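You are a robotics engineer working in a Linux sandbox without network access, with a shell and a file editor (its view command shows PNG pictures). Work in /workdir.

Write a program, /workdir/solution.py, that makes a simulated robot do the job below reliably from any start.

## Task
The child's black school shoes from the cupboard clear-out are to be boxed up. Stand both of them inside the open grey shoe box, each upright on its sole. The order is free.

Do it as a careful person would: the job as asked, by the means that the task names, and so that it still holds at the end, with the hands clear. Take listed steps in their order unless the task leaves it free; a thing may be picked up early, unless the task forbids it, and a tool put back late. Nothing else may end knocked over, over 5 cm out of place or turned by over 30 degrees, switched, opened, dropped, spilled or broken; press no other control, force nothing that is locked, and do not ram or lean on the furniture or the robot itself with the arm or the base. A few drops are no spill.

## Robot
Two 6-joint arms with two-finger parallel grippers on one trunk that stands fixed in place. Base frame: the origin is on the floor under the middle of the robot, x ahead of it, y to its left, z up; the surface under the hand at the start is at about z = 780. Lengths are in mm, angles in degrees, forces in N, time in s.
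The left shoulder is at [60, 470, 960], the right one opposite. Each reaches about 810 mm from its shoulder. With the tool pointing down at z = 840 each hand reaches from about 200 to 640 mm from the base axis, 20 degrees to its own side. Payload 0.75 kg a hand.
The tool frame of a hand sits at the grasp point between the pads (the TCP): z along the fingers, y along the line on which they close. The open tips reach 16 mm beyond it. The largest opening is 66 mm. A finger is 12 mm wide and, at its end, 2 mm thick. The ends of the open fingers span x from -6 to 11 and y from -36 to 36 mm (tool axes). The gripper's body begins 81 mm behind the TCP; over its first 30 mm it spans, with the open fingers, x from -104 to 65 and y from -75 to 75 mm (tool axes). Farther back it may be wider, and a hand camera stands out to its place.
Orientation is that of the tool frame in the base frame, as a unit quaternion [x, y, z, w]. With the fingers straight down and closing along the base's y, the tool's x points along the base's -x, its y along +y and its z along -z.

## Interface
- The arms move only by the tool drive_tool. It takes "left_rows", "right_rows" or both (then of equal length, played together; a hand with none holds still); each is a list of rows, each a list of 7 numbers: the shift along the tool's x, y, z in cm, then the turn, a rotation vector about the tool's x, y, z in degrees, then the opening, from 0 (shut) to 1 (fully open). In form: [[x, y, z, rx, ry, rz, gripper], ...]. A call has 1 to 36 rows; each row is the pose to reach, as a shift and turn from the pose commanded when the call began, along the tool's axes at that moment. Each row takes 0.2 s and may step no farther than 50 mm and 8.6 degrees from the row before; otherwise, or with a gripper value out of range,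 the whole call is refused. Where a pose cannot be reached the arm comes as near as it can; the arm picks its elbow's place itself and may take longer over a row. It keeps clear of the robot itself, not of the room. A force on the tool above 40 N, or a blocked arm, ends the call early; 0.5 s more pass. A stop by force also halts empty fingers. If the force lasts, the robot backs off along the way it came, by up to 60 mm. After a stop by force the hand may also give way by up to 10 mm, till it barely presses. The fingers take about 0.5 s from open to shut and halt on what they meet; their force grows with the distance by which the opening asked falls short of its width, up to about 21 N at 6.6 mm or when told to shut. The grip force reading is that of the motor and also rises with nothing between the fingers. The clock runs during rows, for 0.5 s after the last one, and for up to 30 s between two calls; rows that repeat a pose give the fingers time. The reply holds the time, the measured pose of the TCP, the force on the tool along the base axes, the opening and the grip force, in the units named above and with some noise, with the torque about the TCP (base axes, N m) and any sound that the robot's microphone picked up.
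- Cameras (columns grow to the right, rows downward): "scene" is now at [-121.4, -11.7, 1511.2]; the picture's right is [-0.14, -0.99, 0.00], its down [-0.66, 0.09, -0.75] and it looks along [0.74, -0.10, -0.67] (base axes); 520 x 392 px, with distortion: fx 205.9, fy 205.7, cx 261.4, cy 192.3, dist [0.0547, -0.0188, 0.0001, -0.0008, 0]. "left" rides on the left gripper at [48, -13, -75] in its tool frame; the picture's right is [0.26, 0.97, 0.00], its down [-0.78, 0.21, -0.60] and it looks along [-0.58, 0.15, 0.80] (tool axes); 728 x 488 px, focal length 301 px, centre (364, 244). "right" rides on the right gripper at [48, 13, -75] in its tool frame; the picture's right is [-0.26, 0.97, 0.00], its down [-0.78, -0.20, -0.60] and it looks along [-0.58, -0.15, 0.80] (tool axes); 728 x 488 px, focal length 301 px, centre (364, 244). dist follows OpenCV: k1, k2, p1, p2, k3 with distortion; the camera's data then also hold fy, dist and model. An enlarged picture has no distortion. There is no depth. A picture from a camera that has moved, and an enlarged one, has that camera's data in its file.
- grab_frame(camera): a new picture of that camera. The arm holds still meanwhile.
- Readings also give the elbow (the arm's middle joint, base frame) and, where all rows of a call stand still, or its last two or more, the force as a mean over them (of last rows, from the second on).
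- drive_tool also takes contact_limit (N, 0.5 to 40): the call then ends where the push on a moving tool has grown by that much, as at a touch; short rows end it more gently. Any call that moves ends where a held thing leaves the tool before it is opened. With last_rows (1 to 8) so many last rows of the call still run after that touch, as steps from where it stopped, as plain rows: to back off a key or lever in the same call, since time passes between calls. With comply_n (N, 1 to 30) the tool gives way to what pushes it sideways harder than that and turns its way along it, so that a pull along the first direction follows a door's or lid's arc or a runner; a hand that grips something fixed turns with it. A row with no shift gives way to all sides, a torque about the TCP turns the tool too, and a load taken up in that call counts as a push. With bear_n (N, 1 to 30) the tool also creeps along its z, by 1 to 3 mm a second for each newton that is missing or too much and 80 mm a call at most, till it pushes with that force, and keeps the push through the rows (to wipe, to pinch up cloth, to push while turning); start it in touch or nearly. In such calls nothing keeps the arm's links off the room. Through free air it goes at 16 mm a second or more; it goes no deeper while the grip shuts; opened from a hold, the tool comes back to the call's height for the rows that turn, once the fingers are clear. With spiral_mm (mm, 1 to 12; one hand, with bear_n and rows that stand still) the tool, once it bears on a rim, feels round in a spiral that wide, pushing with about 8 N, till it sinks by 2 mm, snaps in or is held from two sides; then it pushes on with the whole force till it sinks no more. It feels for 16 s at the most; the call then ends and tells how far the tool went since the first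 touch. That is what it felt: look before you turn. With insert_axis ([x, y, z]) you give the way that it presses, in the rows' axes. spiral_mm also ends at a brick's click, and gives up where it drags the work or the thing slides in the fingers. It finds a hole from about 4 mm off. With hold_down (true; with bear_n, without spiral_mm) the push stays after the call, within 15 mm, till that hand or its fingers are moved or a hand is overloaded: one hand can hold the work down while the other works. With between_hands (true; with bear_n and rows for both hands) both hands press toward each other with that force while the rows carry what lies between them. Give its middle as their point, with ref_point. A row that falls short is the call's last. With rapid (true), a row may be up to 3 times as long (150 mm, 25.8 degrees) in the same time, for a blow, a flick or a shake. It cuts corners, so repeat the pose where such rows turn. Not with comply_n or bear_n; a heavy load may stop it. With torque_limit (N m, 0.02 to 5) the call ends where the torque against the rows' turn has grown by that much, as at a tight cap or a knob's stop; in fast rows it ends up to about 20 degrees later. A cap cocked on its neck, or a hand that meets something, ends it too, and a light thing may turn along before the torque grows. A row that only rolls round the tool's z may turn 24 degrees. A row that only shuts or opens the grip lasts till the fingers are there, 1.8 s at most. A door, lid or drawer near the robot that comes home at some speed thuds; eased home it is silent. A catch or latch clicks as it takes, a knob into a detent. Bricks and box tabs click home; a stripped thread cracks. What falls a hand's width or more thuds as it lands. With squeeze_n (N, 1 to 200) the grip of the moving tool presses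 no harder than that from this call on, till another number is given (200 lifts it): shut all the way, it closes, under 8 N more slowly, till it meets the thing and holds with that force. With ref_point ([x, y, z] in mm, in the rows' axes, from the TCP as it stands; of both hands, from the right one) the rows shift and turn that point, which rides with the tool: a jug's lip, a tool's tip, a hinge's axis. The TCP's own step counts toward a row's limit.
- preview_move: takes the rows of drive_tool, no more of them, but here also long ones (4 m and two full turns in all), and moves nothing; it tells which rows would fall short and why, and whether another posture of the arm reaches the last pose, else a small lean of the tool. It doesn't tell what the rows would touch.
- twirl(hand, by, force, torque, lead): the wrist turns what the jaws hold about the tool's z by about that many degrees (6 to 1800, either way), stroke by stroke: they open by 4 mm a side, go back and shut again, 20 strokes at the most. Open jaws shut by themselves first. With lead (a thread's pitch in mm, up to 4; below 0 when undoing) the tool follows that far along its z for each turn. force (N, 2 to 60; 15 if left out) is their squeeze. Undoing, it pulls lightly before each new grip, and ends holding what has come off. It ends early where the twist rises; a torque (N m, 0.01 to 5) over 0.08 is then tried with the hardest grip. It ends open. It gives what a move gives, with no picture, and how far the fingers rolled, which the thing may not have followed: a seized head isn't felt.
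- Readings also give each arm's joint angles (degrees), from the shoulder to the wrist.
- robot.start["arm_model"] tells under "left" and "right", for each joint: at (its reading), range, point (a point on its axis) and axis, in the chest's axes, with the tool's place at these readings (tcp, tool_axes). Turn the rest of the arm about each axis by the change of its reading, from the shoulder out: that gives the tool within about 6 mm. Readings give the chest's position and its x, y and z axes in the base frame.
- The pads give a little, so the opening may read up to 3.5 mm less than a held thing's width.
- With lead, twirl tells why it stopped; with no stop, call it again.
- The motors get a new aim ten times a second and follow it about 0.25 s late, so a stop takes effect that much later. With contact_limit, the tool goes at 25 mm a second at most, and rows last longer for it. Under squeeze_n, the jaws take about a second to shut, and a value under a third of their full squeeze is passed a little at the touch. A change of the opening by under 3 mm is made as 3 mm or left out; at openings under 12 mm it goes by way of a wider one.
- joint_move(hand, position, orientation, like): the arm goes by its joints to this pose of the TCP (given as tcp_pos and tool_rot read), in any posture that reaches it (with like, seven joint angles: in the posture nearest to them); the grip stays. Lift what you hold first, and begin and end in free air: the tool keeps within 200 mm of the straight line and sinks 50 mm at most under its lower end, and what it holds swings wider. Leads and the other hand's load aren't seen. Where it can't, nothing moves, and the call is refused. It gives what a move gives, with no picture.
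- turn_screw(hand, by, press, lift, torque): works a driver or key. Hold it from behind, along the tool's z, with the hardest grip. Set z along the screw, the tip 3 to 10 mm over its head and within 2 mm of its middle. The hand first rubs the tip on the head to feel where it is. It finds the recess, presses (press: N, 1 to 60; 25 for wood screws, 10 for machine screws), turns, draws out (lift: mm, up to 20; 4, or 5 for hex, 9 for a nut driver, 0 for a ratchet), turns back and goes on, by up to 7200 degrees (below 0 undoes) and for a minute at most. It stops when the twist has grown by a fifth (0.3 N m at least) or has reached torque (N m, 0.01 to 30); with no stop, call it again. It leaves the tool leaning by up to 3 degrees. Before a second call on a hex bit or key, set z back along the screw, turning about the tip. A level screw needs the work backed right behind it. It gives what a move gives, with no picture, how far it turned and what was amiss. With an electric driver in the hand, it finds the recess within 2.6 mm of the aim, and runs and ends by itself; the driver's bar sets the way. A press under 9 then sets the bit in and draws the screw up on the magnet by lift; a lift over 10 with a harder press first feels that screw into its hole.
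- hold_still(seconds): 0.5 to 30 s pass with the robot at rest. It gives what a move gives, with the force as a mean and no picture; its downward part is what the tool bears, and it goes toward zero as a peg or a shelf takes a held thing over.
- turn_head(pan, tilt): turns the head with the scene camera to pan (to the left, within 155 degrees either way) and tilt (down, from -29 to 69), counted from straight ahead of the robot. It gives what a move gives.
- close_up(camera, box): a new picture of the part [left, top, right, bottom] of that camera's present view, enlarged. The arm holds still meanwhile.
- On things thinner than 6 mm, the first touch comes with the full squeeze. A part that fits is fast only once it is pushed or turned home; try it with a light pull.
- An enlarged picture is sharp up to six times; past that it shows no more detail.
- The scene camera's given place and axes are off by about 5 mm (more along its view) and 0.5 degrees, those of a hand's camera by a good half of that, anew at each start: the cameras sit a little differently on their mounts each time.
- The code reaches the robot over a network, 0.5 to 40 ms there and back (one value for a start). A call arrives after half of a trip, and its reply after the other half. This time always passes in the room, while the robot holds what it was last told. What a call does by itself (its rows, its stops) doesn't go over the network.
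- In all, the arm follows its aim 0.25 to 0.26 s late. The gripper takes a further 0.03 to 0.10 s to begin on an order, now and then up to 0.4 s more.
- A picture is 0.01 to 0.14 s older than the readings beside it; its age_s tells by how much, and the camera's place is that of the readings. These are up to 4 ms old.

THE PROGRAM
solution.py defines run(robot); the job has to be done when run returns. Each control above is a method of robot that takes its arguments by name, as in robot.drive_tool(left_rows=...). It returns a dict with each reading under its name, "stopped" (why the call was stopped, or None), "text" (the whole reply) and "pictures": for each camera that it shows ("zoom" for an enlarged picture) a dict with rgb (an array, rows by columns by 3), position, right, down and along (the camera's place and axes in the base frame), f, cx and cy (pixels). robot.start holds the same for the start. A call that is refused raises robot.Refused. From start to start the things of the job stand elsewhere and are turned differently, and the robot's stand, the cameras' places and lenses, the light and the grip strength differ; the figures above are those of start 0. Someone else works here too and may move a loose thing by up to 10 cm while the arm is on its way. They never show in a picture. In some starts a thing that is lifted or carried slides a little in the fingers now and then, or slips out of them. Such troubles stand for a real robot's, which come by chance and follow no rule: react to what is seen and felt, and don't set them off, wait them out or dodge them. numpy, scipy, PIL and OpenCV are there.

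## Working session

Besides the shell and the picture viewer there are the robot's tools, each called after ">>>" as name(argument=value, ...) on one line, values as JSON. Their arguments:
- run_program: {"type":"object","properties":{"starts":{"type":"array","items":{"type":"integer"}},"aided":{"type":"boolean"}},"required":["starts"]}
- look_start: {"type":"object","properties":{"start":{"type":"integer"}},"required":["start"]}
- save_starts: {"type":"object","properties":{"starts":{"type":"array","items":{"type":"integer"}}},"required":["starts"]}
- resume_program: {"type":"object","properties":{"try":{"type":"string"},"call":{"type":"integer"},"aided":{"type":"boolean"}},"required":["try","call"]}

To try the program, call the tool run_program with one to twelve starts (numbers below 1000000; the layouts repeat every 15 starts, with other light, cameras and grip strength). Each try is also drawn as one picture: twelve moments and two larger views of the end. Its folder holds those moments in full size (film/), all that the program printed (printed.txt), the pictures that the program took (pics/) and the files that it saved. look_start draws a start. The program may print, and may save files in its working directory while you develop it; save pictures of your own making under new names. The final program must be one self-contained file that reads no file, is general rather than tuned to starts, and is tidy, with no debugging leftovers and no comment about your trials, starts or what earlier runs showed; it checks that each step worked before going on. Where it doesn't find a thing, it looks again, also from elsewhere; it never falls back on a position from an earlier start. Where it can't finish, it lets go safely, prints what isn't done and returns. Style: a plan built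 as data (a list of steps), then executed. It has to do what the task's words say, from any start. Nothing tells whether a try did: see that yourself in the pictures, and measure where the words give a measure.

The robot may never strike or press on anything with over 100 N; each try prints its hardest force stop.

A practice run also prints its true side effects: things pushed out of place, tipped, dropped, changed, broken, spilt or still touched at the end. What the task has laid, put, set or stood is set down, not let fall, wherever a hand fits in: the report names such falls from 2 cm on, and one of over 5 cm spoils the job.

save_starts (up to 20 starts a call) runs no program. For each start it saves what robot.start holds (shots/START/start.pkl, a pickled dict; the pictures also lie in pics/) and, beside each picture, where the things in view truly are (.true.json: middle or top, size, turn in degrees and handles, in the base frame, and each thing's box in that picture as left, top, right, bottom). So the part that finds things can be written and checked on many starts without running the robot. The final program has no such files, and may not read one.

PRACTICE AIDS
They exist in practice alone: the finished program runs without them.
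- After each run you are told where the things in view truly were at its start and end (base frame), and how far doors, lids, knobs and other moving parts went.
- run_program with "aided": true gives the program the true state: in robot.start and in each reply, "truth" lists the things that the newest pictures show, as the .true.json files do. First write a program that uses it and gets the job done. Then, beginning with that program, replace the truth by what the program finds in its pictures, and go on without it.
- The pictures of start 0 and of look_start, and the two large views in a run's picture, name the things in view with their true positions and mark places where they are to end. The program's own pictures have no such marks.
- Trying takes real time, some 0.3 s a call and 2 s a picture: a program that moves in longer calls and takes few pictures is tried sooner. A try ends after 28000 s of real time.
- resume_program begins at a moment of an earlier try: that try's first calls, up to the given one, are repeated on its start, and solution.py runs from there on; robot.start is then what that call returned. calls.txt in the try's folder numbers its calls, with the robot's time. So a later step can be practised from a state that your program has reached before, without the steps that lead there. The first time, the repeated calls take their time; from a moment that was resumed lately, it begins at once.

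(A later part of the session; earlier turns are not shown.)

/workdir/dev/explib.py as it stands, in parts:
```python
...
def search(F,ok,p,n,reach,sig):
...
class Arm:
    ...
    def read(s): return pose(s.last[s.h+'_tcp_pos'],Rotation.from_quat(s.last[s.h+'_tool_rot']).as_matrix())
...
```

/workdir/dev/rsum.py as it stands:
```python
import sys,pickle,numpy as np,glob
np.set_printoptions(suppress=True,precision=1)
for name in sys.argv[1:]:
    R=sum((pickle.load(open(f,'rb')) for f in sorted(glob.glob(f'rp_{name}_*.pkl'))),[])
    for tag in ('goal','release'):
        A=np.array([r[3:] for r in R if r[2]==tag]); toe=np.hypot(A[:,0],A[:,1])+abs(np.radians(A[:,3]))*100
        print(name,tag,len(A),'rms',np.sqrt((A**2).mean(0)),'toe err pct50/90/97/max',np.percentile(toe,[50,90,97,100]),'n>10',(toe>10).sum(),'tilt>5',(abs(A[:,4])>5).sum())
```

```bash
cd /workdir && sed -n '830,$p' solution.py; ls dev; cat dev/build.sh
```

```text
    return corners[corners[:, 2] < TRUNK_Z, 0].min(initial=np.inf) < TRUNK_FRONT


def stooped(tool, back):
    """The pose, leaning as far as it must to keep the hand's body off the trunk and the things at the back."""
    way = 1 if meets_trunk(tool) else -1
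    for lean in range(0, 36, 5):
        leaning = adjusted(tool, pose(rotation=turn(y=way * lean)))
        if beyond(back, leaning) < 15 and not meets_trunk(leaning):
            break
    return leaning


def effort(arm, tool, scene):
    """How hard it is for an arm to bring its tool there; infinite if it can't."""
    overreach = arm.overreach(tool)
    if overreach > GREATEST_OVERREACH or meets_trunk(tool) or not arm.wrist_allows(tool):
        return np.inf
    corners = place(tool, HAND_CORNERS)
    to_box = inverse(scene.box.frame.pose)
    if outside_by(BOX_INNER, place(to_box, tool[:3, 3])) < 0:
        from_wall = -outside_by(BOX_INNER, place(to_box, corners))
    else:
        from_wall = outside_by(BOX_OUTER, place(to_box, corners))
    on_rim = max(np.minimum(10 - from_wall, RIM_Z + 12 - corners[:, 2]).max(), 0)
    overhanging = beyond(scene.back, tool)
    if on_rim > 16 or overhanging > 40 or corners[:, 2].min() < BENCH_Z + 10:
        return np.inf
    stretch = max(arm.overreach(at_height(tool, TRAVEL_Z)), 0)
    return on_rim ** 2 / 10 + overhanging / 8 + (stretch / 19) ** 2 + STRAIN_EFFORT * (overreach > SLIGHT_OVERREACH)


def reaching(arm, shoe, where, grip, scene, failures):
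    """The effort of bringing the tool to a grip on a shoe that is there; it grows each time that this grip fails."""
    tool = stooped(where @ grip, scene.back)
    failed = sum(step.arm is arm and step.shoe.foot == shoe.foot and within(step.target, grip, 20, 75)
                 for step in failures)
    return (effort(arm, tool, scene) + tilt_of(inverse(tool) @ where @ grip) / 4
            + FAILURE_EFFORTS[min(failed, len(FAILURE_EFFORTS) - 1)])


def fumbling(shoe, where, grip, straight, scene):
    """The effort added to a grip where a finger may meet the shoe's far wall, or closing may cause a bump."""
    tool = inverse(where) @ stooped(where @ grip, scene.back)
    inward = np.degrees(np.arcsin(tool[1, 2] * np.sign(grip[1, 3])))
    bumps = not within(tool, straight, 5, 6) and not is_free(shoe, where @ tool @ inverse(straight), scene, 0)
    return 2 * max(inward - INWARD_LEAN, 0) + BUMP_EFFORT * bumps


def pickups(arms, shoe, where, scene, failures, skews):
    """For each arm and each of the grips, the easiest way to take a shoe that is there, if there is one."""
    found = []
    for arm, straight in product(arms, grips(shoe.foot)):
        least, best = np.inf, None
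        for grip, total in varied_grips(straight, where, skews):
            if total < least:
                total += reaching(arm, shoe, where, grip, scene, failures)
            if total < least:
                total += fumbling(shoe, where, grip, straight, scene)
            if total < least:
                least, best = total, grip
        if least < np.inf:
            found.append(Pickup(least, arm, best, straight, arm.roll(where @ best)))
    return found


def transfer(shoe, options, goal, scene):
    """The effort and the steps of the easiest way to take a shoe by one of the pickups and set it on the frame goal."""
    best = np.inf, []
    for taking, arm, grip, straight, roll in options:
        end = goal.pose @ straight
        total = taking + effort(arm, end, scene) + abs(roll - arm.roll(end)) / 70
        if total < best[0]:
            best = total, [Step("reach", arm, shoe, grip), Step("pinch", arm, shoe, grip),
                           Step("lift", arm, shoe, None), Step("carry", arm, shoe, goal),
                           Step("lower", arm, shoe, goal), Step("release", arm, shoe, goal),
                           Step("park", arm, None, None)]
    return best


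def is_free(shoe, where, scene, margin=20):
    """Whether a shoe could stand there on the bench, clear of the box and the other shoe."""
    sole = sole_of(shoe, where)
    others = [extent(other)[:, :2] for other in scene.shoes if other is not shoe]
    return (outside_by(BOX_OUTER, place(inverse(scene.box.frame.pose), sole)).min() > margin
            and all(cKDTree(other).query(sole[:, :2])[0].min() > margin for other in others))


def free_places(shoe, scene):
    """Places on the bare bench, round the box, where a shoe can stand."""
    inland = cv2.erode(scene.bench.astype(np.uint8), np.ones((7, 7), np.uint8))
    box = scene.box.frame.pose
    for x, y, yaw in product(range(240, 520, 25), range(-360, 361, 20), range(0, 360, 30)):
        where = standing(x, box[1, 3] + y, yaw_of(box) + yaw)
        sole = sole_of(shoe, where)
        cells = np.clip((sole[:, :2] - MAP[0, 0]) / CELL, 0, np.array(inland.shape) - 1).astype(int)
        if inland[tuple(cells.T)].mean() > 0.97 and sole[:, 0].max() < scene.back and is_free(shoe, where, scene):
            yield where


def rolling(shoe):
    """The way of fingertips that roll a fallen shoe over its lower edge toward its sole, and where it then stands."""
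    where, points = shoe.frame.pose, extent(shoe)
    along = unit(where[:3, 0] * (1, 1, 0))
    across = np.cross(along, UP)
    across *= -np.sign(across @ where[:3, 2])
    pivot = points[(points @ (across - 2 * UP)).argmax()]
    middle = points[abs(shoe.hull[:, 0] - PUSH_X) < 25]
    contact = middle[(middle @ (UP - across)).argmax()]
    contact = contact + along * (along @ (place(where, np.array([PUSH_X, 0, 0])) - contact))
    rolls = [pose(pivot, turn(*(angle * np.cross(UP, across)))) @ pose(-pivot) for angle in range(0, 91, 10)]
    stroke = [contact - PUSH_RUN_UP * across, *(place(roll, contact) - 6 * across for roll in rolls[:7])]
    return np.array(stroke), rolls[-1] @ where


def righting(arms, shoe, scene, failures):
    """The steps of the easiest way to roll a fallen shoe over; none if it has no room for that."""
    stroke, landing = rolling(shoe)
    in_box = outside_by(BOX_INNER, place(inverse(scene.box.frame.pose), sole_of(shoe, landing))).max() < 25
    on_bench = is_free(shoe, landing, scene, -12) and scene.front + 25 < landing[0, 3] < scene.back
    x, y, _ = stroke[1] - stroke[0]
    best = RELAY_EFFORT, []
    for arm, camera in product(arms, (0, 180)) if in_box or on_bench else ():
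        tool = pose(stroke[0], turn(z=np.degrees(np.arctan2(y, x)) + camera)) @ POINT_DOWN
        grip = inverse(shoe.frame.pose) @ tool
        total = reaching(arm, shoe, shoe.frame.pose, grip, scene, failures)
        if total < best[0]:
            best = total, [Step("reach", arm, shoe, grip), Step("roll_over", arm, shoe, grip),
                           Step("park", arm, None, None)]
    return best[1]


def boxing(arms, waiting, scene, failures):
    """The steps of the easiest way to stand the waiting shoes in the box, beside any that is to stay there."""
    staying = [shoe for shoe in scene.shoes if shoe not in waiting and shoe.frame.parent]
    options = {shoe: pickups(arms, shoe, shoe.frame.pose, scene, failures, SKEWS) for shoe in waiting}

    @cache
    def relays(shoe):
        """The ways to set the shoe down elsewhere on the bench, each with the pickups from there."""
        there = ((spot, *transfer(shoe, options[shoe], Frame(spot), scene)) for spot in free_places(shoe, scene))
        return [(RELAY_EFFORT + total, steps, pickups(arms, shoe, spot, scene, failures, SKEWS[:1]))
                for spot, total, steps in there if steps]

    def easiest_way(shoe, goal, to_beat):
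        way = transfer(shoe, options[shoe], goal, scene)
        least = min(effort(arm, goal.pose @ grip, scene) for arm, grip in product(arms, grips(shoe.foot)))
        for first_effort, first_steps, onward in relays(shoe) if RELAY_EFFORT + least < min(way[0], to_beat) else ():
            if first_effort + least < way[0]:
                second_effort, second_steps = transfer(shoe, onward, goal, scene)
                if first_effort + second_effort < way[0]:
                    way = first_effort + second_effort, first_steps + second_steps
        return way

    best = np.inf, []
    for places, room in packings():
        for neighbour, shoe in product(staying, waiting):
            places[shoe.foot], room = roomiest(shoe, places[shoe.foot], neighbour)
        if room > LEAST_ROOM:
            cramped = 150 / room
            ways = {shoe: easiest_way(shoe, Frame(places[shoe.foot], scene.box.frame), best[0] - cramped)
                    for shoe in waiting}
            order = sorted(waiting, key=lambda shoe: (stands_flat(shoe), not shoe.frame.parent, -ways[shoe][0]))
            total = cramped + sum(ways[shoe][0] for shoe in order)
            if total < best[0]:
                best = total, [step for shoe in order for step in ways[shoe][1]]
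    return best[1]


def make_plan(arms, scene, failures, dropped):
    """The next steps: a fallen shoe is righted first, and a boxed one is moved only if it fell in or is in the way."""
    for shoe in scene.shoes:
        where = shoe.frame.pose
        if tilt_of(where) > FALLEN_TILT and abs(where[2, 0]) < 0.5 and (steps := righting(arms, shoe, scene, failures)):
            return steps
    waiting = [shoe for shoe in scene.shoes if shoe.foot in dropped or not is_boxed(shoe, scene.box)]
    for shoes in (waiting, scene.shoes, *([shoe] for shoe in waiting)) if waiting else ():
        if steps := boxing(arms, shoes, scene, failures):
            return steps
    return []


# ---------------------------------------------------------------- looking

# Parts of the bench for the head's enlarged pictures: middle and half size.
AREAS = [((390, -40), (200, 350)), ((390, 270), (200, 250)), ((390, -420), (200, 250))]
# Places from which a hand's camera sees the middle and the sides of the bench.
LOOKOUTS = [("left", (290, 60, 1060)), ("right", (290, -100, 1060)),
            ("left", (250, 250, 1100)), ("right", (250, -380, 1100))]
# Ways in which a held shoe may have slid: down along the fingers, and toe down about them.
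SLIDES = [(0, 0), (8, 12), (14, 0), (16, 18), (18, 30), (18, 42), (18, 55), (26, 10), (28, 30), (28, 45), (0, -20),
          (0, 25)]


def nudged(tool):
    return [tool @ pose(rotation=turn(x, y)) for x, y in ((0, 0), (4, 0), (-4, 0), (0, 4), (0, -4))]


def settle_on_support(shoe, box):
    """Takes a shoe that seems nearly level as level, and one that nearly touches the bench or the box as touching."""
    shoe.frame.attach(None)
    where = shoe.frame.pose
    inside = outside_by(BOX_INNER, place(inverse(box.frame.pose), where[:3, 3])) < 0
    if tilt_of(where) < 4:
        shoe.frame.own = standing(*where[:2, 3], yaw_of(where), where[2, 3])
    gap = extent(shoe)[:, 2].min() - BENCH_Z - BOX_FLOOR * inside
    if gap < 14:
        shoe.frame.own = shifted(shoe.frame.own, z=-gap)
    shoe.frame.attach(box.frame if inside else None)


class Scene:
    """What is known about the box, the shoes and the bench, and the ways to look at them."""

    def __init__(self, robot, arms):
        self.arms, self.camera = arms, SceneCamera(robot, arms)
        self.box, self.shoes = Box(Frame(np.eye(4))), []
        self.bench = bare_bench(self.camera.whole)
        self.front, self.right, self.left = bench_edges(self.bench)
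        self.back = -np.inf     # the bench is clear as far as the box or a shoe has stood on it

    @property
    def things(self):
        return [self.box, *self.shoes]

    def overview(self, area):
        middle, half = area
        return self.camera.view(rectangle(half, BENCH_Z + 40) + (*middle, 0))

    def find_box(self, overview, look, viewer):
        """Tries the likely places in the overview, each with a closer look; viewer tells how far off the camera is."""
        known = self.box.frame.own
        for guess in chain([known] if known[2, 3] else [], box_guesses(overview)):
            guess = guess @ pose(rotation=turn(z=180 * (guess[0, :2] @ known[0, :2] < 0)))
            view = look(place(guess, self.box.hull))
            if best_fit([view], [self.box], {self.box.frame: SOUGHT, **viewer}, [guess], self.shoes) >= CONVINCING:
                return True
        return False

    def find_shoes(self, overviews, look, remembered):
        """Adds the missing shoes that can be seen, first where they were and then at the likely places."""
        for shoe in remembered:
            if shoe.foot in self.missing_feet():
                view = look(extent(shoe))
                if best_fit([view], [shoe], {shoe.frame: UNSTEADY}, others=[self.box, *remembered]) > CONVINCING + 0.1:
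                    self.add(shoe, view)
        for _ in self.missing_feet():
            if not self.find_another_shoe(overviews, look):
                break

    def find_another_shoe(self, overviews, look):
        known = [extent(shoe) for shoe in self.shoes]
        for view in overviews:
            view.cover(known, 2)
        for guess in islice(filter(self.over_bench, shoe_guesses(overviews)), 5):
            view = look(place(guess, rectangle((130, 70)) + SHOE_MIDDLE))
            view.cover(known, 2)
            shoe = identify_shoe(view, guess, self.missing_feet(), self.things)
            if shoe and self.over_bench(shoe.frame.pose):
                self.add(shoe, view)
                return True
        return False

    def over_bench(self, where):
        return place(where, SHOE_MIDDLE)[0] > self.front - 10

    def missing_feet(self):
        return [foot for foot in SHOE_RINGS if all(shoe.foot != foot for shoe in self.shoes)]

    def add(self, shoe, view):
        settle_on_support(shoe, self.box)
        best_fit([view], [shoe], {shoe.frame: KNOWN}, others=self.things)
        self.shoes.append(shoe)

    def lookouts(self, box_found):
        """The arms and poses from which to look again: into the box first, if its place is known."""
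        if box_found:
            over = [self.box.frame.pose @ standing(0, 0, way, 270) @ POINT_DOWN @ pose((40, 0, 0)) for way in (90, -90)]
            options = [(arm, tool) for arm, tool in product(self.arms, over) if arm.wrist_allows(tool)]
            yield from sorted(options, key=lambda option: option[0].overreach(option[1]))[:1]
        for (hand, position), arm in product(LOOKOUTS, self.arms):
            if arm.hand == hand:
                yield arm, pose(position) @ POINT_DOWN

    def survey(self):
        """Finds the box and both shoes with the head's camera, and with the hands' cameras if that is not enough."""
        remembered, self.shoes = self.shoes, []
        self.camera.frame.own = self.camera.as_read
        overviews = [self.overview(area) for area in AREAS]
        box_found = self.find_box(overviews[0], self.camera.view, {self.camera.frame: SCENE_CAMERA})
        self.find_shoes(overviews, self.camera.view, remembered)
        for arm, lookout in self.lookouts(box_found):
            if box_found and len(self.shoes) == 2:
                break
            arm.travel(lookout, opening=FULL_OPENING)
< truncated lines 296-298 >
            box_found = box_found or self.find_box(view, lambda _: view, {arm.tool: TOOL})
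            self.find_shoes([view], lambda _: view, remembered)
            arm.park()
        if not box_found:
            raise Setback("the box was not found")
        self.back = max(self.back, extent(*self.things)[:, 0].max())

    def sight_shoe(self, arm, shoe):
        """Finds a standing shoe in the hand's picture, and with it where the tool truly is."""
        spreads = {arm.tool: TOOL, shoe.frame: KNOWN}
        if best_fit([arm.view()], [shoe], spreads, nudged(arm.tool.own), self.things) < CONVINCING:
            raise Setback("the shoe is not where it should be")

    def sight_box(self, *beside):
        """Finds the box anew, and returns a picture of it and of the things beside it."""
        view = self.camera.view(extent(self.box, *beside))
        if best_fit([view], [self.box], {self.box.frame: SOUGHT}, others=self.shoes) >= CONVINCING:
            return view
        if self.find_box(self.overview(AREAS[0]), self.camera.view, {}):
            return self.camera.view(extent(self.box, *beside))
        raise Setback("the box can't be seen")

    def sight_load(self, arm, shoe):
        """Finds how the shoe hangs in the fingers, and returns the pictures."""
        views = [arm.view(), self.sight_box(shoe)]
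        if arm.width < LEAST_HELD_WIDTH:
            raise Setback("the shoe slipped out of the fingers")
        pinch = shoe.frame.parent
        toe_down = np.sign(shoe.frame.own[1, 1])
        guesses = [pinch.own] + [pose((0, 0, slide), turn(y=toe_down * angle)) for slide, angle in SLIDES]
        if best_fit(views, [shoe], {pinch: PINCH, arm.tool: TOOL}, guesses, self.things) < CONVINCING - 0.15:
            raise Setback("the shoe can't be made out in the fingers")
        return views

    def sight_goal(self, arm, shoe):
        """Fits the held shoe, the box and what is in it to the same pictures, so that their errors cancel."""
        views = self.sight_load(arm, shoe)
        boxed = [other for other in self.shoes if other.frame.parent is self.box.frame]
        spreads = {arm.tool: TOOL, shoe.frame.parent: PINCH, **{thing.frame: KNOWN for thing in [self.box, *boxed]}}
        best_fit(views, [self.box, shoe, *boxed], spreads, nudged(arm.tool.own), self.things)
        return boxed


# ---------------------------------------------------------------- doing

CARRY_Z = 1030.0
PIVOT = 10.0                      # how far beyond the grasp point a held shoe turns on the fingertips
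EDGE_ROOM = 170.0                 # how far from the bench's ends a shoe is best raised
GREATEST_DROOP = 34.0             # a shoe that hangs more steeply is put back and taken anew
ROUNDS = 18


class Load:
    """How a shoe hangs in the fingers, and the way to set it down.

    A shoe that hangs toe down turns level on the fingertips as it is set down; one that leans sideways lands as it is.
    """

    def __init__(self, arm, shoe):
        held = inverse(arm.tool.pose) @ shoe.frame.pose
        self.sole = sole_of(shoe, held)                         # in the tool's axes
        self.lowest = self.sole[self.sole[:, 2].argmax()]
        self.droop = wrap(2 * np.degrees(np.arctan2(held[2, 0], held[0, 0]))) / 2
        level = POINT_DOWN @ pose((0, 0, PIVOT), turn(y=self.droop)) @ pose((0, 0, -PIVOT)) @ held
        self.grip = inverse(standing(*level[:2, 3], yaw_of(level), sole_of(shoe, level)[:, 2].min())) @ POINT_DOWN
        self.overhang = max(self.lowest[2] - self.grip[2, 3], 0)      # how much lower it hangs than it will stand

    def on_arc(self, target, height):
        """The target, shifted for a tool at that height over it, so that a drooping toe need not scrape along."""
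        x, _, z = self.lowest
        depths = self.grip[2, 3] + np.array([0, np.clip(height, 0, self.overhang)])
        level, raised = np.sqrt(np.maximum(x ** 2 + (z - PIVOT) ** 2 - (depths - PIVOT) ** 2, 0))
        return target @ pose((np.sign(x) * (level - raised), 0, 0))


class Job:
    """Plans the work and carries out its steps; each action checks its own result."""

    def __init__(self, robot):
        self.arms = [Arm(robot, hand) for hand in PARKING]
        for arm in self.arms:
            with suppress(Setback):
                arm.park()
        self.scene = Scene(robot, self.arms)
        self.failures = []          # the first steps of the transfers that went wrong
        self.under_way = None       # the first step of the present transfer
        self.dropped = set()        # the feet of the shoes that have fallen since they were last set down
        self.origin = None          # where the held shoe can be put back

    def plan(self):
        self.scene.survey()
        return make_plan(self.arms, self.scene, self.failures, self.dropped)

    def execute(self, plan):
        for step in plan:
            if step.action == "reach":
                self.under_way = step
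            getattr(self, step.action)(step.arm, step.shoe, step.target)

    def reach(self, arm, shoe, grip):
        opening = APPROACH_OPENING + min(slant_of(grip) / 3, 11)
        arm.travel(backed_off(self.grip_pose(shoe, grip), 120), opening=opening)
        self.scene.sight_shoe(arm, shoe)
        arm.descend(self.grip_pose(shoe, grip), 50)
        self.scene.sight_shoe(arm, shoe)

    def pinch(self, arm, shoe, grip):
        arm.descend(self.grip_pose(shoe, grip), 0)
        arm.set_fingers(0)
        if not LEAST_HELD_WIDTH < arm.width < GREATEST_HELD_WIDTH + slant_of(grip) / 2:
            raise Setback("the fingers did not close on the shoe's wall")
        self.origin = standing(*shoe.frame.pose[:2, 3], yaw_of(shoe.frame.pose))
        straight = min(grips(shoe.foot), key=lambda other: np.linalg.norm(other - grip))
        shoe.frame.attach(None)
        guesses = [shoe.frame.own, arm.tool.pose @ inverse(straight)]
        if best_fit([arm.view()], [shoe], {shoe.frame: UNSTEADY}, guesses, self.scene.things) < CONVINCING:
            raise Setback("the shoe is not in the fingers as it should be")
        pinch = Frame(inverse(arm.tool.pose) @ shoe.frame.pose @ straight, arm.tool)
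        shoe.frame = Frame(inverse(straight), pinch)

    def lift(self, arm, shoe, _):
        tool = arm.tool.pose
        inward = self.way_inward(shoe, tool)
        self.origin, inland = shifted(self.origin, *inward), shifted(tool, *inward, z=45)
        arm.move(shifted(tool, z=30), inland, at_height(inland, CARRY_Z + 8), step=25)
        arm.rise(CARRY_Z)
        self.scene.sight_load(arm, shoe)
        if abs(Load(arm, shoe).droop) > GREATEST_DROOP:
            raise Setback("the shoe has slid too far in the fingers")

    def carry(self, arm, shoe, goal):
        self.carry_over(arm, shoe, goal.pose)

    def lower(self, arm, shoe, goal):
        for above_floor in (BOX_HEIGHT + 20, BOX_HEIGHT - 10, 45) if goal.parent else (45,):
            load = self.line_up(arm, shoe, goal)
            height = above_floor + load.overhang
            arm.descend(load.on_arc(goal.pose @ load.grip, height), height)
        self.set_down(arm, self.line_up(arm, shoe, goal), goal.pose)

    def release(self, arm, shoe, goal):
        self.let_go(arm, shoe)
        self.dropped.discard(shoe.foot)
        arm.rise(arm.tool.pose[2, 3] + 115)
        scene = self.scene
        views = [arm.view(), scene.sight_box(shoe)]
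        best_fit(views, [scene.box], {arm.tool: TOOL, scene.box.frame: KNOWN}, others=scene.things)
        guesses = [shoe.frame.own @ pose((x, 0, 0)) for x in (0, -20, 20)]
        score = best_fit(views, [shoe], {shoe.frame: UNSTEADY, arm.tool: TOOL}, guesses, scene.things)
        settle_on_support(shoe, scene.box)
        if score < CONVINCING or not (is_boxed(shoe, scene.box) if goal.parent else stands_flat(shoe)):
            raise Setback("the shoe does not stand as it should")

    def roll_over(self, arm, shoe, grip):
        start = self.grip_pose(shoe, grip)
        arm.descend(start, 0)
        arm.move(*(pose(point, start[:3, :3]) for point in rolling(shoe)[0][1:]), step=5)
        arm.rise(TRAVEL_Z)
        if best_fit([arm.view(), self.scene.camera.view(extent(shoe))], [shoe], {shoe.frame: KNOWN, arm.tool: TOOL},
                    others=self.scene.things) > CERTAIN:
            raise Setback("the shoe did not roll over")

    def park(self, arm, *_):
        arm.park()

    def grip_pose(self, shoe, grip):
        return stooped(shoe.frame.pose @ grip, self.scene.back)

    def way_inward(self, shoe, tool):
        """The shift that takes a shoe away from the bench's edges and the things behind, as far as the way is free."""
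        scene = self.scene
        safe = (scene.front + scene.back) / 2, np.clip(tool[1, 3], scene.right + EDGE_ROOM, scene.left - EDGE_ROOM)
        wanted = np.clip(safe - tool[:2, 3], -80, 80)
        shifts = wanted * list(product(np.linspace(0, 1, 6), repeat=2))
        for shift in shifts[np.linalg.norm(wanted - shifts, axis=1).argsort()]:
            way = [shifted(self.origin, *(share * shift)) for share in (0.5, 1)]
            clear_behind = shift[0] <= 0 or sole_of(shoe, way[-1])[:, 0].max() < scene.back
            if clear_behind and all(is_free(shoe, where, scene, 28) for where in way):
                return shift
        return 0, 0

    def line_up(self, arm, shoe, goal):
        """Looks afresh, moves the goal to the best place there, checks it, and returns how the shoe hangs."""
        boxed = self.scene.sight_goal(arm, shoe)
        if goal.parent and boxed:
            goal.own, room = roomiest(shoe, goal.own, boxed[0])
            if room < -2 * LEAST_ROOM:
                raise Setback("the other shoe is in the way")
        load = Load(arm, shoe)
        target = goal.pose @ load.grip
        if arm.overreach(target) > GREATEST_OVERREACH + 15 or abs(arm.roll(target)) > ROLL_LIMIT + 8:
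            raise Setback("the goal is out of reach")
        if not goal.parent and not is_free(shoe, goal.pose, self.scene, 8):
            raise Setback("the place on the bench is no longer free")
        tool = arm.tool.pose
        passing = arm.within_reach(at_height(load.on_arc(target, tool[2, 3] - target[2, 3]), tool[2, 3]))
        if sole_of(shoe)[:, 2].min() < RIM_Z and not within(passing, tool, 45, 30):
            raise Setback("the goal has moved")
        return load

    def carry_over(self, arm, shoe, where):
        """Takes the held shoe over a place without swinging it toward the things at the back of the bench."""
        load = Load(arm, shoe)
        sole, z = load.sole, max(CARRY_Z, RIM_Z + 40 + load.lowest[2])
        arm.rise(z)
        start, end = (at_height(tool, z) for tool in (arm.tool.pose, where @ load.grip))
        back = max(self.scene.back, place(start, sole)[:, 0].max(), place(end, sole)[:, 0].max())
        way = [arm.between(start, end, share) for share in np.linspace(0, 1, 5)]
        arm.insist(*(shifted(tool, x=min(back - place(tool, sole)[:, 0].max(), 0)) for tool in way[1:]), exactly=True)

    def set_down(self, arm, load, where):
        target = where @ load.grip
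        for height in (*np.arange(load.overhang + 4, 28, -14), 20):
            arm.descend(load.on_arc(target, height), height)
        arm.touch_down(target)
        if arm.width < LEAST_HELD_WIDTH or arm.tool.pose[2, 3] > target[2, 3] + 14:
            raise Setback("the shoe did not come to rest where it should")

    def let_go(self, arm, shoe):
        where = arm.tool.pose @ inverse(Load(arm, shoe).grip)
        shoe.frame = Frame(standing(*where[:2, 3], yaw_of(where)))
        settle_on_support(shoe, self.scene.box)
        arm.set_fingers(RELEASE_OPENING)

    def put_back(self, arm, shoe):
        """Sets a held shoe down where it was raised, or on the nearest free place."""
        self.carry_over(arm, shoe, self.origin)
        with suppress(Setback):
            self.scene.sight_load(arm, shoe)
        where, load = self.origin, Load(arm, shoe)
        if not is_free(shoe, where, self.scene, 5):
            where = min((spot for spot in free_places(shoe, self.scene)
                         if effort(arm, spot @ load.grip, self.scene) < RELAY_EFFORT),
                        key=lambda spot: np.linalg.norm((spot - self.origin)[:2] * (50, 50, 0, 1)), default=where)
            self.carry_over(arm, shoe, where)
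        self.set_down(arm, load, where)

    def recover(self):
        """Leaves both hands empty and out of the way."""
        if self.under_way:
            self.failures.append(self.under_way)
        for arm in self.arms:
            for shoe in self.scene.shoes:
                if shoe.frame.rides_on(arm.tool):
                    if arm.width > LEAST_HELD_WIDTH:
                        with suppress(Setback):
                            self.put_back(arm, shoe)
                    if arm.width < LEAST_HELD_WIDTH:
                        self.dropped.add(shoe.foot)
                    self.let_go(arm, shoe)
            if arm.opening < RELEASE_OPENING:
                arm.set_fingers(RELEASE_OPENING)
            with suppress(Setback):
                arm.park()
        self.under_way = None

    def shoes_boxed(self):
        return sum(is_boxed(shoe, self.scene.box) for shoe in self.scene.shoes)


def run(robot):
    job = Job(robot)
    for _ in range(ROUNDS):
        try:
            plan = job.plan()
            if not plan:
                break
            job.execute(plan)
        except Setback as setback:
            print(f"Setback: {setback}")
            job.recover()
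    missing = 2 - job.shoes_boxed()
    print(f"Not done: {missing} of the two shoes not seen standing in the box." if missing
          else "Both shoes stand in the box.")
a.png
b.png
base.py
blocked.png
boxdata.pkl
boxdata.py
brief.sh
build.sh
cmp.py
data.py
devsol.py
droops.py
e035.png
e036.png
ends.py
exp_a.py
exp_blind.py
exp_drop.py
exp_grip.py
exp_lib.py
exp_skew.py
exp_strain.py
exp_trunk.py
explib.py
grip.py
joints.py
keep_solution.py
leans.py
lg.py
lib.py
m0.png
m9.png
mc.py
mc1.txt
mc2.py
mc3.txt
mc_a.txt
mc_b.txt
off.py
old1
old2
old3
old4
old5
p1_geometry.py
p2_vision.py
p3_search.py
p4_robot.py
p5_plan.py
p6_steps.py
re201.py
replay.py
rp.sh
rp_out.txt
rp_t_a.pkl
rp_v0_a.pkl
rp_v0_a.txt
rp_v0_b.pkl
rp_v0_b.txt
rp_v1_a.pkl
rp_v1_a.txt
rp_v1_b.pkl
rp_v1_b.txt
rp_v2_a.pkl
rp_v2_a.txt
rp_v2_b.pkl
rp_v2_b.txt
rp_v3_a.pkl
rp_v3_a.txt
rp_v3_b.pkl
rp_v3_b.txt
rsum.py
rworst.py
s201.pkl
shape.pkl
shape.py
show.py
slips.py
t.py
t1.py
t2.py
t3.py
t4.py
t4_0.txt
t4_1.txt
table.txt
tdown.py
tedge.py
tin.py
tplan.py
v0.py
v1.py
v2.py
v3.py
viz.py
w0.py
w1.py
w2.py
why2.py
why3.py
why4.py
wrap.py
#!/bin/bash
cd /workdir/dev
cat p1_geometry.py p2_vision.py p3_search.py p4_robot.py p5_plan.py p6_steps.py > lib.py
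cat lib.py wrap.py > devsol.py
if [ "$1" = final ]; then cp lib.py ../solution.py; else cp devsol.py ../solution.py; fi
python3 -c "import devsol"
```

```bash
cd /workdir/dev && cat wrap.py replay.py rp.sh; ls ../runs | cut -d_ -f1 | uniq -c | tr '\n' ' '; ls ../runs/033_*/ | head -20
```

```text
# ======== development only ========
import pickle as _pickle, time as _time, traceback as _tb, sys as _sys
_OUT, _LOG, _IMS, _TRUTH = [], [], [], {}
np.set_printoptions(suppress=True, precision=1)
def _say(*a): _OUT.append(' '.join(str(np.round(x, 2)) if isinstance(x, (float, np.floating)) else str(x) for x in a))
def _caller(k=2):
    f = _sys._getframe(k); names = []
    while f and len(names) < 4:
        n = f.f_code.co_name
        if n in ('execute', 'run', '_run'): break
        if n != 'call' and not n.startswith(('_', '<')): names.append(n)
        f = f.f_back
    return '/'.join(names[::-1])
class _Proxy:
    def __init__(s, r):
        s._r = r; s.start = dict(r.start); s.Refused = r.Refused
        if not all(h in s.start.get('pictures', {}) for h in PARKING):
            s.start = dict(r.hold_still(seconds=0.5))
            s.start['pictures'] = {h: r.grab_frame(camera=h)['pictures'][h] for h in PARKING}
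        _LOG.append(('start', '', {}, s.start)); s._note(r.start)
    def _note(s, r):
        if r.get('truth'): _TRUTH['last'] = r['truth']
    def __getattr__(s, name):
        def _call(**kw):
            r = getattr(s._r, name)(**kw); _LOG.append((name, _caller(), kw, r)); s._note(r)
            if name == 'drive_tool':
                h = 'left' if 'left_rows' in kw else 'right'
                _say(f'  #{len(_LOG)-1} t={r["t"]}', _caller(), h, len(kw[h + '_rows']), np.array(r[h + '_tcp_pos']), 'F', r[h + '_wrist_force'], 'w', r[h + '_grip_width'], r[h + '_finger_force'], kw.get('contact_limit', ''), (r['stopped'] or '')[:75], *[f'{k}: {v}' for k, v in r.items() if 'sound' in k or 'hear' in k])
            return r
        return _call
_view_init = View.__init__
def _vi(s, picture, *a): _view_init(s, picture, *a); s.rgb = picture['rgb']; s.n = len(_LOG) - 1
View.__init__ = _vi
def _draw(v, shapes, others, text):
    im = np.ascontiguousarray((255 * (v.rgb[:, :, ::-1] / 255.) ** .6).astype(np.uint8))
    im[v.free == 0] = im[v.free == 0] // 4 * 3 + np.array([40, 0, 40], np.uint8)
    for sh in shapes:
        f = match_edges(v, sh, [*shapes, *others], 3.0)
        for p, g in zip(v.project(f.points), f.strengths * np.exp(-.5 * (f.offsets / 1.2) ** 2)):
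            cv2.circle(im, tuple(np.round(p).astype(int)), 1, (0, int(255 * g), int(255 * (1 - g))), -1)
    cv2.putText(im, text, (4, 16), 0, .55, (0, 255, 255), 2)
    return im
def _p(M): return f'{M[:3,3]} yaw {yaw_of(M):.1f} tilt {tilt_of(M):.1f}'
_best_fit = best_fit
_DRAWN = {}
def best_fit(views, shapes, spreads, guesses=(), others=(), **kw):
    before = {f: f.pose for f in spreads}; t = _time.process_time()
    score = _best_fit(views, shapes, spreads, guesses, others, **kw)
    who = _caller()
    if 'identify' not in who or score > .45:
        _say('   FIT', who, [v.n for v in views], type(shapes[0]).__name__, getattr(shapes[0], 'foot', ''), score, [round(float(agreement([v], sh, [*shapes, *others])), 2) for sh in shapes for v in views], _p(shapes[0].frame.pose), '| d', *[np.r_[difference(f.pose, b)[:3, 3], turn_of(difference(f.pose, b))] for f, b in before.items() if 'find_box' not in who and 'identify' not in who], '%.1fs' % (_time.process_time() - t))
    if 'identify' not in who:
        for v in views: _DRAWN[v.n] = _draw(v, shapes + [o for o in others if o not in shapes], others, f'{v.n} {who[-40:]} {score:.2f}')
    return score
def _truth():
    T = _TRUTH.get('last', []); b = [t for t in T if t['name'] == 'shoe box' and 'centre' in t]
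    for t in T:
        if t['name'] == 'school shoe':
            rel = inverse(standing(*b[0]['centre'][:2], b[0]['yaw'], 0)) @ standing(*t['centre'][:2], t['yaw'], 0) if b else np.eye(4)
            _say('      truth', t['centre'], t['yaw'], t['tilt'], t['foot_top_z'], 'in box', rel[:2, 3], round(yaw_of(rel)), b and (b[0]['centre'][:2], b[0]['yaw']))
def _wrap(cls, name):
    f = getattr(cls, name)
    def _g(s, *a):
        _say('==', name, *[x.hand if isinstance(x, Arm) else x.foot if isinstance(x, Shoe) else _p(x.own) if isinstance(x, Frame) else _p(x @ POINT_DOWN) if isinstance(x, np.ndarray) else '' for x in a])
        try: return f(s, *a)
        except Setback as e: _say('!!!! SETBACK', e); raise
        finally:
            for sh in s.scene.shoes:
                rel = inverse(s.scene.box.frame.pose) @ sh.frame.pose
                if name == 'plan' or any(sh is x for x in a): _say('      belief', sh.foot, _p(sh.frame.pose), 'in box', _p(rel))
            if name != 'park': _truth()
    setattr(cls, name, _g)
for _n in ('plan', 'reach', 'pinch', 'lift', 'carry', 'line_up', 'lower', 'release', 'roll_over', 'park', 'recover'): _wrap(Job, _n)
_run = run
def run(robot):
    try: _run(_Proxy(robot))
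    except Exception: _say(_tb.format_exc()); print(_tb.format_exc()[-600:])
    finally:
        open('out.txt', 'w').write('\n'.join(_OUT) + '\n')
        _pickle.dump([(n, t, kw, {**r, 'pictures': {c: {k: v for k, v in p.items() if k != 'rgb'} for c, p in r.get('pictures', {}).items()}}) for n, t, kw, r in _LOG], open('log.pkl', 'wb'))
        _pickle.dump({k: cv2.imencode('.jpg', v, [cv2.IMWRITE_JPEG_QUALITY, 80])[1] for k, v in _DRAWN.items()}, open('drawn.pkl', 'wb'))
"""open-loop replay of logged runs through the present perception; reports errors of the held shoe against the truth"""
import sys, importlib, glob, pickle, cv2, numpy as np, time
lib = importlib.import_module(sys.argv[1]); globals().update({k: v for k, v in vars(lib).items() if not k.startswith('__')})
class Desync(Exception): pass
class Fake:
    Refused = KeyError
    def __init__(s, d):
        s.log = pickle.load(open(d + '/log.pkl', 'rb')); s.i = 1; s.start = s.log[0][3]; s.truth = None
        files = [f for f in sorted(glob.glob(d + '/pics/*.png')) if not f.split('/')[-1].startswith('000')]
        s.files = dict(zip([i for i, l in enumerate(s.log) if i and l[3]['pictures']], files))
    def take(s, name):
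        if s.i >= len(s.log) or s.log[s.i][0] != name: raise Desync(f'{s.i} {name}')
        r = s.log[s.i][3]
        if s.i in s.files: r = {**r, 'pictures': {c: {**p, 'rgb': cv2.imread(s.files[s.i])[:, :, ::-1].copy()} for c, p in r['pictures'].items()}}
        if r.get('truth'): s.truth = r['truth']
        s.i += 1; return r
    def __getattr__(s, name): return lambda **kw: s.take(name)
def eat(*words):
    def f(arm, *a, opening=None, **k):
        r = arm.robot
        while r.i < len(r.log) and r.log[r.i][0] == 'drive_tool' and any(w in r.log[r.i][1] for w in words) and arm.hand + '_rows' in r.log[r.i][2]:
            arm.take_readings(r.take('drive_tool'))
    return f
Arm.descend, Arm.touch_down, Arm.rise, Arm.set_fingers = eat('descend'), eat('touch_down'), eat('rise'), eat('set_fingers')
Arm.travel = Arm.park = eat('travel', 'park'); Arm.insist = eat('insist'); Arm.move = eat('lift/move')
Arm.set_fingers = lambda arm, o: (setattr(arm, 'opening', o), eat('set_fingers')(arm))
ROWS = []
import os
if os.environ.get('V'):
    import off
    np.set_printoptions(suppress=True, precision=1, linewidth=200)
    _vi = View.__init__
    def vi(s, picture, *a): _vi(s, picture, *a); s.rgb = picture['rgb']; s.n = r.i - 1
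    View.__init__ = vi
    _bf = lib.best_fit; IMS = {}
    lo, hi = map(int, os.environ['V'].split(','))
    def bf(views, shapes, spreads, guesses=(), others=(), **kw):
        before = {f: f.pose for f in spreads}; sc = _bf(views, shapes, spreads, guesses, others, **kw)
        if lo <= r.i <= hi:
            print(sys._getframe(1).f_code.co_name, [v.n for v in views], round(sc, 2), [round(float(agreement([v], sh, [*shapes, *others])), 2) for sh in shapes for v in views], *[np.r_[difference(f.pose, b)[:3, 3], turn_of(difference(f.pose, b))] for f, b in before.items()][:2])
            for v in views: IMS[v.n] = off.draw(v, v.rgb, shapes, others, str(v.n))
        if r.i > hi: off.sheet(list(IMS.values())[-6:]); sys.exit()
        return sc
    lib.best_fit = bf
def score(tag, sc, shoe):
    T = sc.camera.robot.truth; b = [t for t in T if t['name'] == 'shoe box' and 'centre' in t]
    ss = [t for t in T if t['name'] == 'school shoe']
    if not b or not ss: return
    B = standing(*b[0]['centre'][:2], b[0]['yaw']); Bb = sc.box.frame.pose
    if abs(wrap(yaw_of(B) - yaw_of(Bb))) > 90: B = B @ pose(rotation=turn(z=180))
    rel = inverse(Bb) @ shoe.frame.pose; c = place(rel, SHOE_MIDDLE)
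    t = min(ss, key=lambda t: np.linalg.norm(place(inverse(B), np.array(t['centre'])) - c))
    ROWS.append((sc.camera.robot.name, sc.camera.robot.i, tag, *(c - place(inverse(B), np.array(t['centre']))), wrap(yaw_of(rel) - t['yaw'] + yaw_of(B)), tilt_of(rel) - t['tilt']))
_sg = Scene.sight_goal
def sg(sc, arm, shoe):
    r = _sg(sc, arm, shoe); score('goal', sc, shoe); return r
Scene.sight_goal = sg
_rel = Job.release
def rel(j, arm, shoe, goal):
    try: _rel(j, arm, shoe, goal)
    finally: score('release', j.scene, shoe)
Job.release = rel
def logged_plan(job, lines):
    """the steps of the next logged plan"""
    import re
    steps = []
    while lines and not lines[0].startswith('== plan'):
        l = lines.pop(0); w = l.split()
        if l.startswith(('== reach', '== pinch', '== lift', '== carry', '== lower', '== release', '== park')):
            arm = [a for a in job.arms if a.hand == w[2]][0]
            if w[1] == 'park': steps.append(Step('park', arm, None, None)); continue
            shoe = [s for s in job.scene.shoes if s.foot == int(w[3])][0]
            n = [float(v) for v in re.findall(r'-?\d+\.?\d*', l)][1:]
            if w[1] == 'reach': target = pose(n[:3], turn(z=n[3])) @ POINT_DOWN
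            if w[1] == 'carry': target = Frame(standing(*n[:2], n[3], n[2]), job.scene.box.frame if n[2] < 100 else None)
            steps.append(Step(w[1], arm, shoe, target))
    return steps
for d in sorted(sum((glob.glob(f'../runs/{p}') for p in sys.argv[3:]), [])):
    r = Fake(d); r.name = d[8:]; lines = open(d + '/out.txt').read().split('\n')
    job = Job(r); plans = [i for i in range(2, len(r.log)) if 'overview' in r.log[i][1] and 'survey' in r.log[i][1] and 'overview' not in r.log[i - 1][1]]
    for at in plans[:-1]:
        while not lines.pop(0).startswith('== plan'): pass
        for k in range(r.i, at):
            if r.log[k][0] == 'drive_tool':
                for a in job.arms:
                    if a.hand + '_rows' in r.log[k][2]: a.take_readings(r.log[k][3])
        r.i = at
        for s in job.scene.shoes:
            if any(s.frame.rides_on(a.tool) for a in job.arms): s.frame = Frame(standing(*s.frame.pose[:2, 3], yaw_of(s.frame.pose)))
        end = next(k for k in range(at, len(r.log)) if r.log[k][0] == 'drive_tool')
        try:
            try: job.scene.survey()
            except Desync: print(r.name, r.i, 'survey desync')
            r.i = end; job.execute(logged_plan(job, lines))
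        except (Setback, Desync, IndexError) as e:
            print(r.name, r.i, type(e).__name__, e, flush=True)
            try: job.recover()
            except Desync: pass
pickle.dump(ROWS, open(sys.argv[2], 'wb'))
#!/bin/bash
export OMP_NUM_THREADS=1 OPENBLAS_NUM_THREADS=1
python3 replay.py $1 rp_$1_a.pkl '028_*' '025_start5*' > rp_$1_a.txt 2>&1 &
python3 replay.py $1 rp_$1_b.pkl '029_*' '025_start[34]*' > rp_$1_b.txt 2>&1
wait; python3 rsum.py $1
      1 002      12 003       1 004       1 005       2 006       1 007       1 008       6 009       4 010       3 011       3 012       1 013      12 014       1 015       8 016       1 017       1 018       1 019       1 020       1 021       1 022      12 023       6 024      12 025       4 026       5 027      12 028      12 029      12 030      12 031      12 032      11 033      12 034      12 035      12 036 ../runs/033_start120/:
calls.txt
drawn.pkl
film
film.png
log.pkl
out.txt
pics
printed.txt
solution.py

../runs/033_start121/:
calls.txt
drawn.pkl
film
film.png
log.pkl
out.txt
pics
printed.txt
```

```bash
cd /workdir/dev && cat > second.py <<'E'
import glob,re,sys,numpy as np
rows=[]
for d in sorted(sum((glob.glob(f'../runs/{p}') for p in sys.argv[1:]),[])):
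    try: L=open(d+'/out.txt').read().split('\n')
    except OSError: continue
    k=0
    for i,l in enumerate(L):
        if l.startswith('== reach'): k=0
        if 'FIT' in l and 'sight_shoe' in l:
            k+=1
            score=float(re.search(r'Shoe -?1 ([\d.]+)',l).group(1))
            ds=[np.array(x.split(),float) for x in re.findall(r'\[([^\]]*)\]',l.split('| d')[1])]
            rel=ds[1]-ds[0]
            after=[x for x in L[i+1:i+22] if x.startswith('!!!!')]
            rows.append((d[8:],k,score,np.linalg.norm(rel[:3]),np.linalg.norm(rel[3:]),np.linalg.norm(ds[0][:3]),np.linalg.norm(ds[0][3:]),after[0][13:50] if after else ''))
for k in (1,2):
    R=[r for r in rows if r[1]==k and r[2]>=.5]
    A=np.array([r[2:7] for r in R]); print('look',k,len(R)); 
    for q in (0,2,5,50,90,98,100): print(' ',q,np.round(np.percentile(A,q,axis=0),2))
    for r in sorted(R,key=lambda r:-r[3])[:12]: print('   ',r[0],*np.round(r[2:7],2),r[7])
    print('  lowest scores')
    for r in sorted(R,key=lambda r:r[2])[:10]: print('   ',r[0],*np.round(r[2:7],2),r[7])
    print('  rejected',[round(r[2],2) for r in rows if r[1]==k and r[2]<.5])
E
python3 second.py '028_*' '029_*' '030_*' '031_*' '032_*' '033_*'
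```

```text
look 1 203
  0 [0.66 0.37 0.3  0.24 0.22]
  2 [0.85 1.4  0.38 1.14 0.32]
  5 [0.87 1.76 0.49 1.3  0.4 ]
  50 [0.95 6.22 2.01 4.81 1.71]
  90 [ 0.98 12.74  4.41  9.39  3.71]
  98 [ 0.98 18.39  5.59 12.72  4.58]
  100 [ 0.99 23.56  6.61 16.42  5.67]
    030_start89 0.93 23.56 2.08 16.42 1.1 
    028_start62 0.9 21.08 4.74 14.87 2.51 
    030_start89 0.94 19.71 4.16 13.86 3.8 
    029_start80 0.97 19.05 4.15 14.38 4.15 
    032_start98 0.91 18.41 1.88 12.72 1.86 the way down was not free
    032_start102 0.92 17.97 3.54 12.72 3.77 the shoe is not where it should be
    030_start92 0.9 17.88 4.33 12.67 2.6 
    032_start102 0.85 17.72 4.27 12.32 3.8 the way down was not free
    032_start98 0.88 17.15 1.94 11.97 1.26 
    029_start77 0.89 16.04 5.6 11.21 3.93 
    030_start95 0.96 15.67 3.11 10.98 3.04 the shoe is not where it should be
    032_start103 0.88 15.28 2.82 11.27 1.58 the shoe is not where it should be
  lowest scores
    028_start59 0.66 7.36 6.61 5.91 5.67 
    029_start78 0.81 11.23 4.63 8.14 3.69 
    032_start101 0.81 3.72 1.56 2.62 1.57 
    032_start101 0.84 5.98 2.04 5.94 2.02 the way down was not free
    032_start102 0.85 17.72 4.27 12.32 3.8 the way down was not free
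    032_start109 0.86 12.13 2.5 8.71 2.64 
    029_start81 0.87 11.76 0.42 8.3 0.73 the shoe is not where it should be
    032_start100 0.87 13.84 3.45 10.09 2.63 
    032_start101 0.87 1.68 1.1 1.28 0.97 the way down was not free
    032_start102 0.87 8.1 1.6 7.07 1.44 the way down was not free
  rejected []
look 2 174
  0 [0.66 0.41 0.1  0.32 0.1 ]
  2 [0.79 0.52 0.14 0.41 0.14]
  5 [0.86 0.7  0.24 0.56 0.22]
  50 [0.93 1.94 0.72 1.61 0.55]
  90 [0.97 3.69 1.14 2.91 1.02]
  98 [0.98 5.11 1.82 4.53 1.75]
  100 [0.99 7.09 4.24 5.02 4.18]
    028_start59 0.66 7.09 4.24 4.91 4.18 
    029_start72 0.97 6.05 0.77 4.22 0.58 
    032_start97 0.93 5.67 0.98 4.91 0.92 
    030_start93 0.97 5.35 1.04 5.02 0.84 
    032_start102 0.94 4.84 0.88 4.62 0.67 
    030_start89 0.95 4.65 1.18 3.65 0.99 
    028_start63 0.98 4.54 0.94 4.04 0.81 
    032_start102 0.7 4.53 1.29 4.42 1.05 the way down was not free
    033_start123 0.96 4.52 1.1 3.27 0.88 
    032_start101 0.92 4.49 0.66 4.34 0.52 the shoe slipped out of the fingers
    030_start93 0.92 4.27 1.81 3.63 1.74 the shoe slipped out of the fingers
    033_start126 0.96 4.24 0.72 3.96 0.72 
  lowest scores
    028_start59 0.66 7.09 4.24 4.91 4.18 
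    032_start102 0.7 4.53 1.29 4.42 1.05 the way down was not free
    032_start102 0.74 2.37 2.01 2.15 1.76 the way down was not free
    029_start78 0.76 2.39 2.73 1.68 2.72 
    032_start105 0.82 3.0 0.81 2.9 0.67 the way down was not free
    032_start98 0.82 1.43 0.49 1.36 0.46 
    032_start101 0.84 3.05 1.66 2.11 1.07 
    032_start105 0.85 2.76 0.73 2.63 0.37 
    032_start101 0.86 1.29 1.03 1.09 0.99 the way down was not free
    032_start105 0.86 2.06 1.14 2.03 0.9 the way down was not free
  rejected [0.41, 0.1, 0.01, 0.26, 0.07, 0.15, 0.39, 0.17, 0.37, 0.21, 0.02, 0.42, 0.08, 0.13, 0.1, 0.13, 0.14, 0.13, 0.04, 0.36, 0.31, 0.09, 0.11, 0.22, 0.02, 0.09, 0.15, 0.37, 0.12]
```

```bash
cd /workdir/dev && ./build.sh && md5sum keep_solution.py lib.py
```

```text
d0097cf5fa5846fdfbac5d65f4c22faa  keep_solution.py
d0097cf5fa5846fdfbac5d65f4c22faa  lib.py
```

>>> run_program(starts=[4023,11065])

```text
start 4023: the program ran to its end; ended at 119 s after 113 calls; force stops 0; side effects: none; picture: runs/037_start4023/film.png
truly, at the start (base frame, mm): school shoe middle [534.0, 212.0, 815.0], turned 95.0 degrees; shoe box top [420.0, -52.0, 784.0], turned -7.0 degrees; school shoe middle [383.0, -509.0, 815.0], turned -75.0 degrees; shoe box middle [420.0, -52.0, 838.0], turned -7.0 degrees; trainer middle [695.0, -396.0, 836.0], turned 179.0 degrees; trainer middle [695.0, -509.0, 836.0], turned -178.0 degrees
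truly, at the end (base frame, mm): school shoe middle [378.0, -79.0, 819.0], turned -24.0 degrees; school shoe middle [465.0, -21.0, 819.0], turned -13.0 degrees
Both shoes stand in the box.

start 11065: the program ran to its end; ended at 163 s after 155 calls; force stops 0; side effects: none; picture: runs/037_start11065/film.png
truly, at the start (base frame, mm): school shoe middle [438.0, 248.0, 815.0], turned 34.0 degrees; shoe box top [371.0, -117.0, 784.0], turned -89.0 degrees; school shoe middle [401.0, -415.0, 815.0], turned 122.0 degrees; shoe box middle [371.0, -117.0, 838.0], turned -89.0 degrees; trainer middle [645.0, -396.0, 836.0], turned 179.0 degrees; trainer middle [645.0, -509.0, 836.0], turned -178.0 degrees; keep box middle [790.0, -165.0, 865.0], turned -90.0 degrees; smooth leather loafer middle [650.0, -641.0, 823.0], turned 179.0 degrees
truly, at the end (base frame, mm): school shoe middle [346.0, -83.0, 819.0], turned -105.0 degrees; school shoe middle [418.0, -159.0, 819.0], turned -96.0 degrees
Setback: the shoe is not where it should be
Setback: the shoe slipped out of the fingers
Both shoes stand in the box.
```

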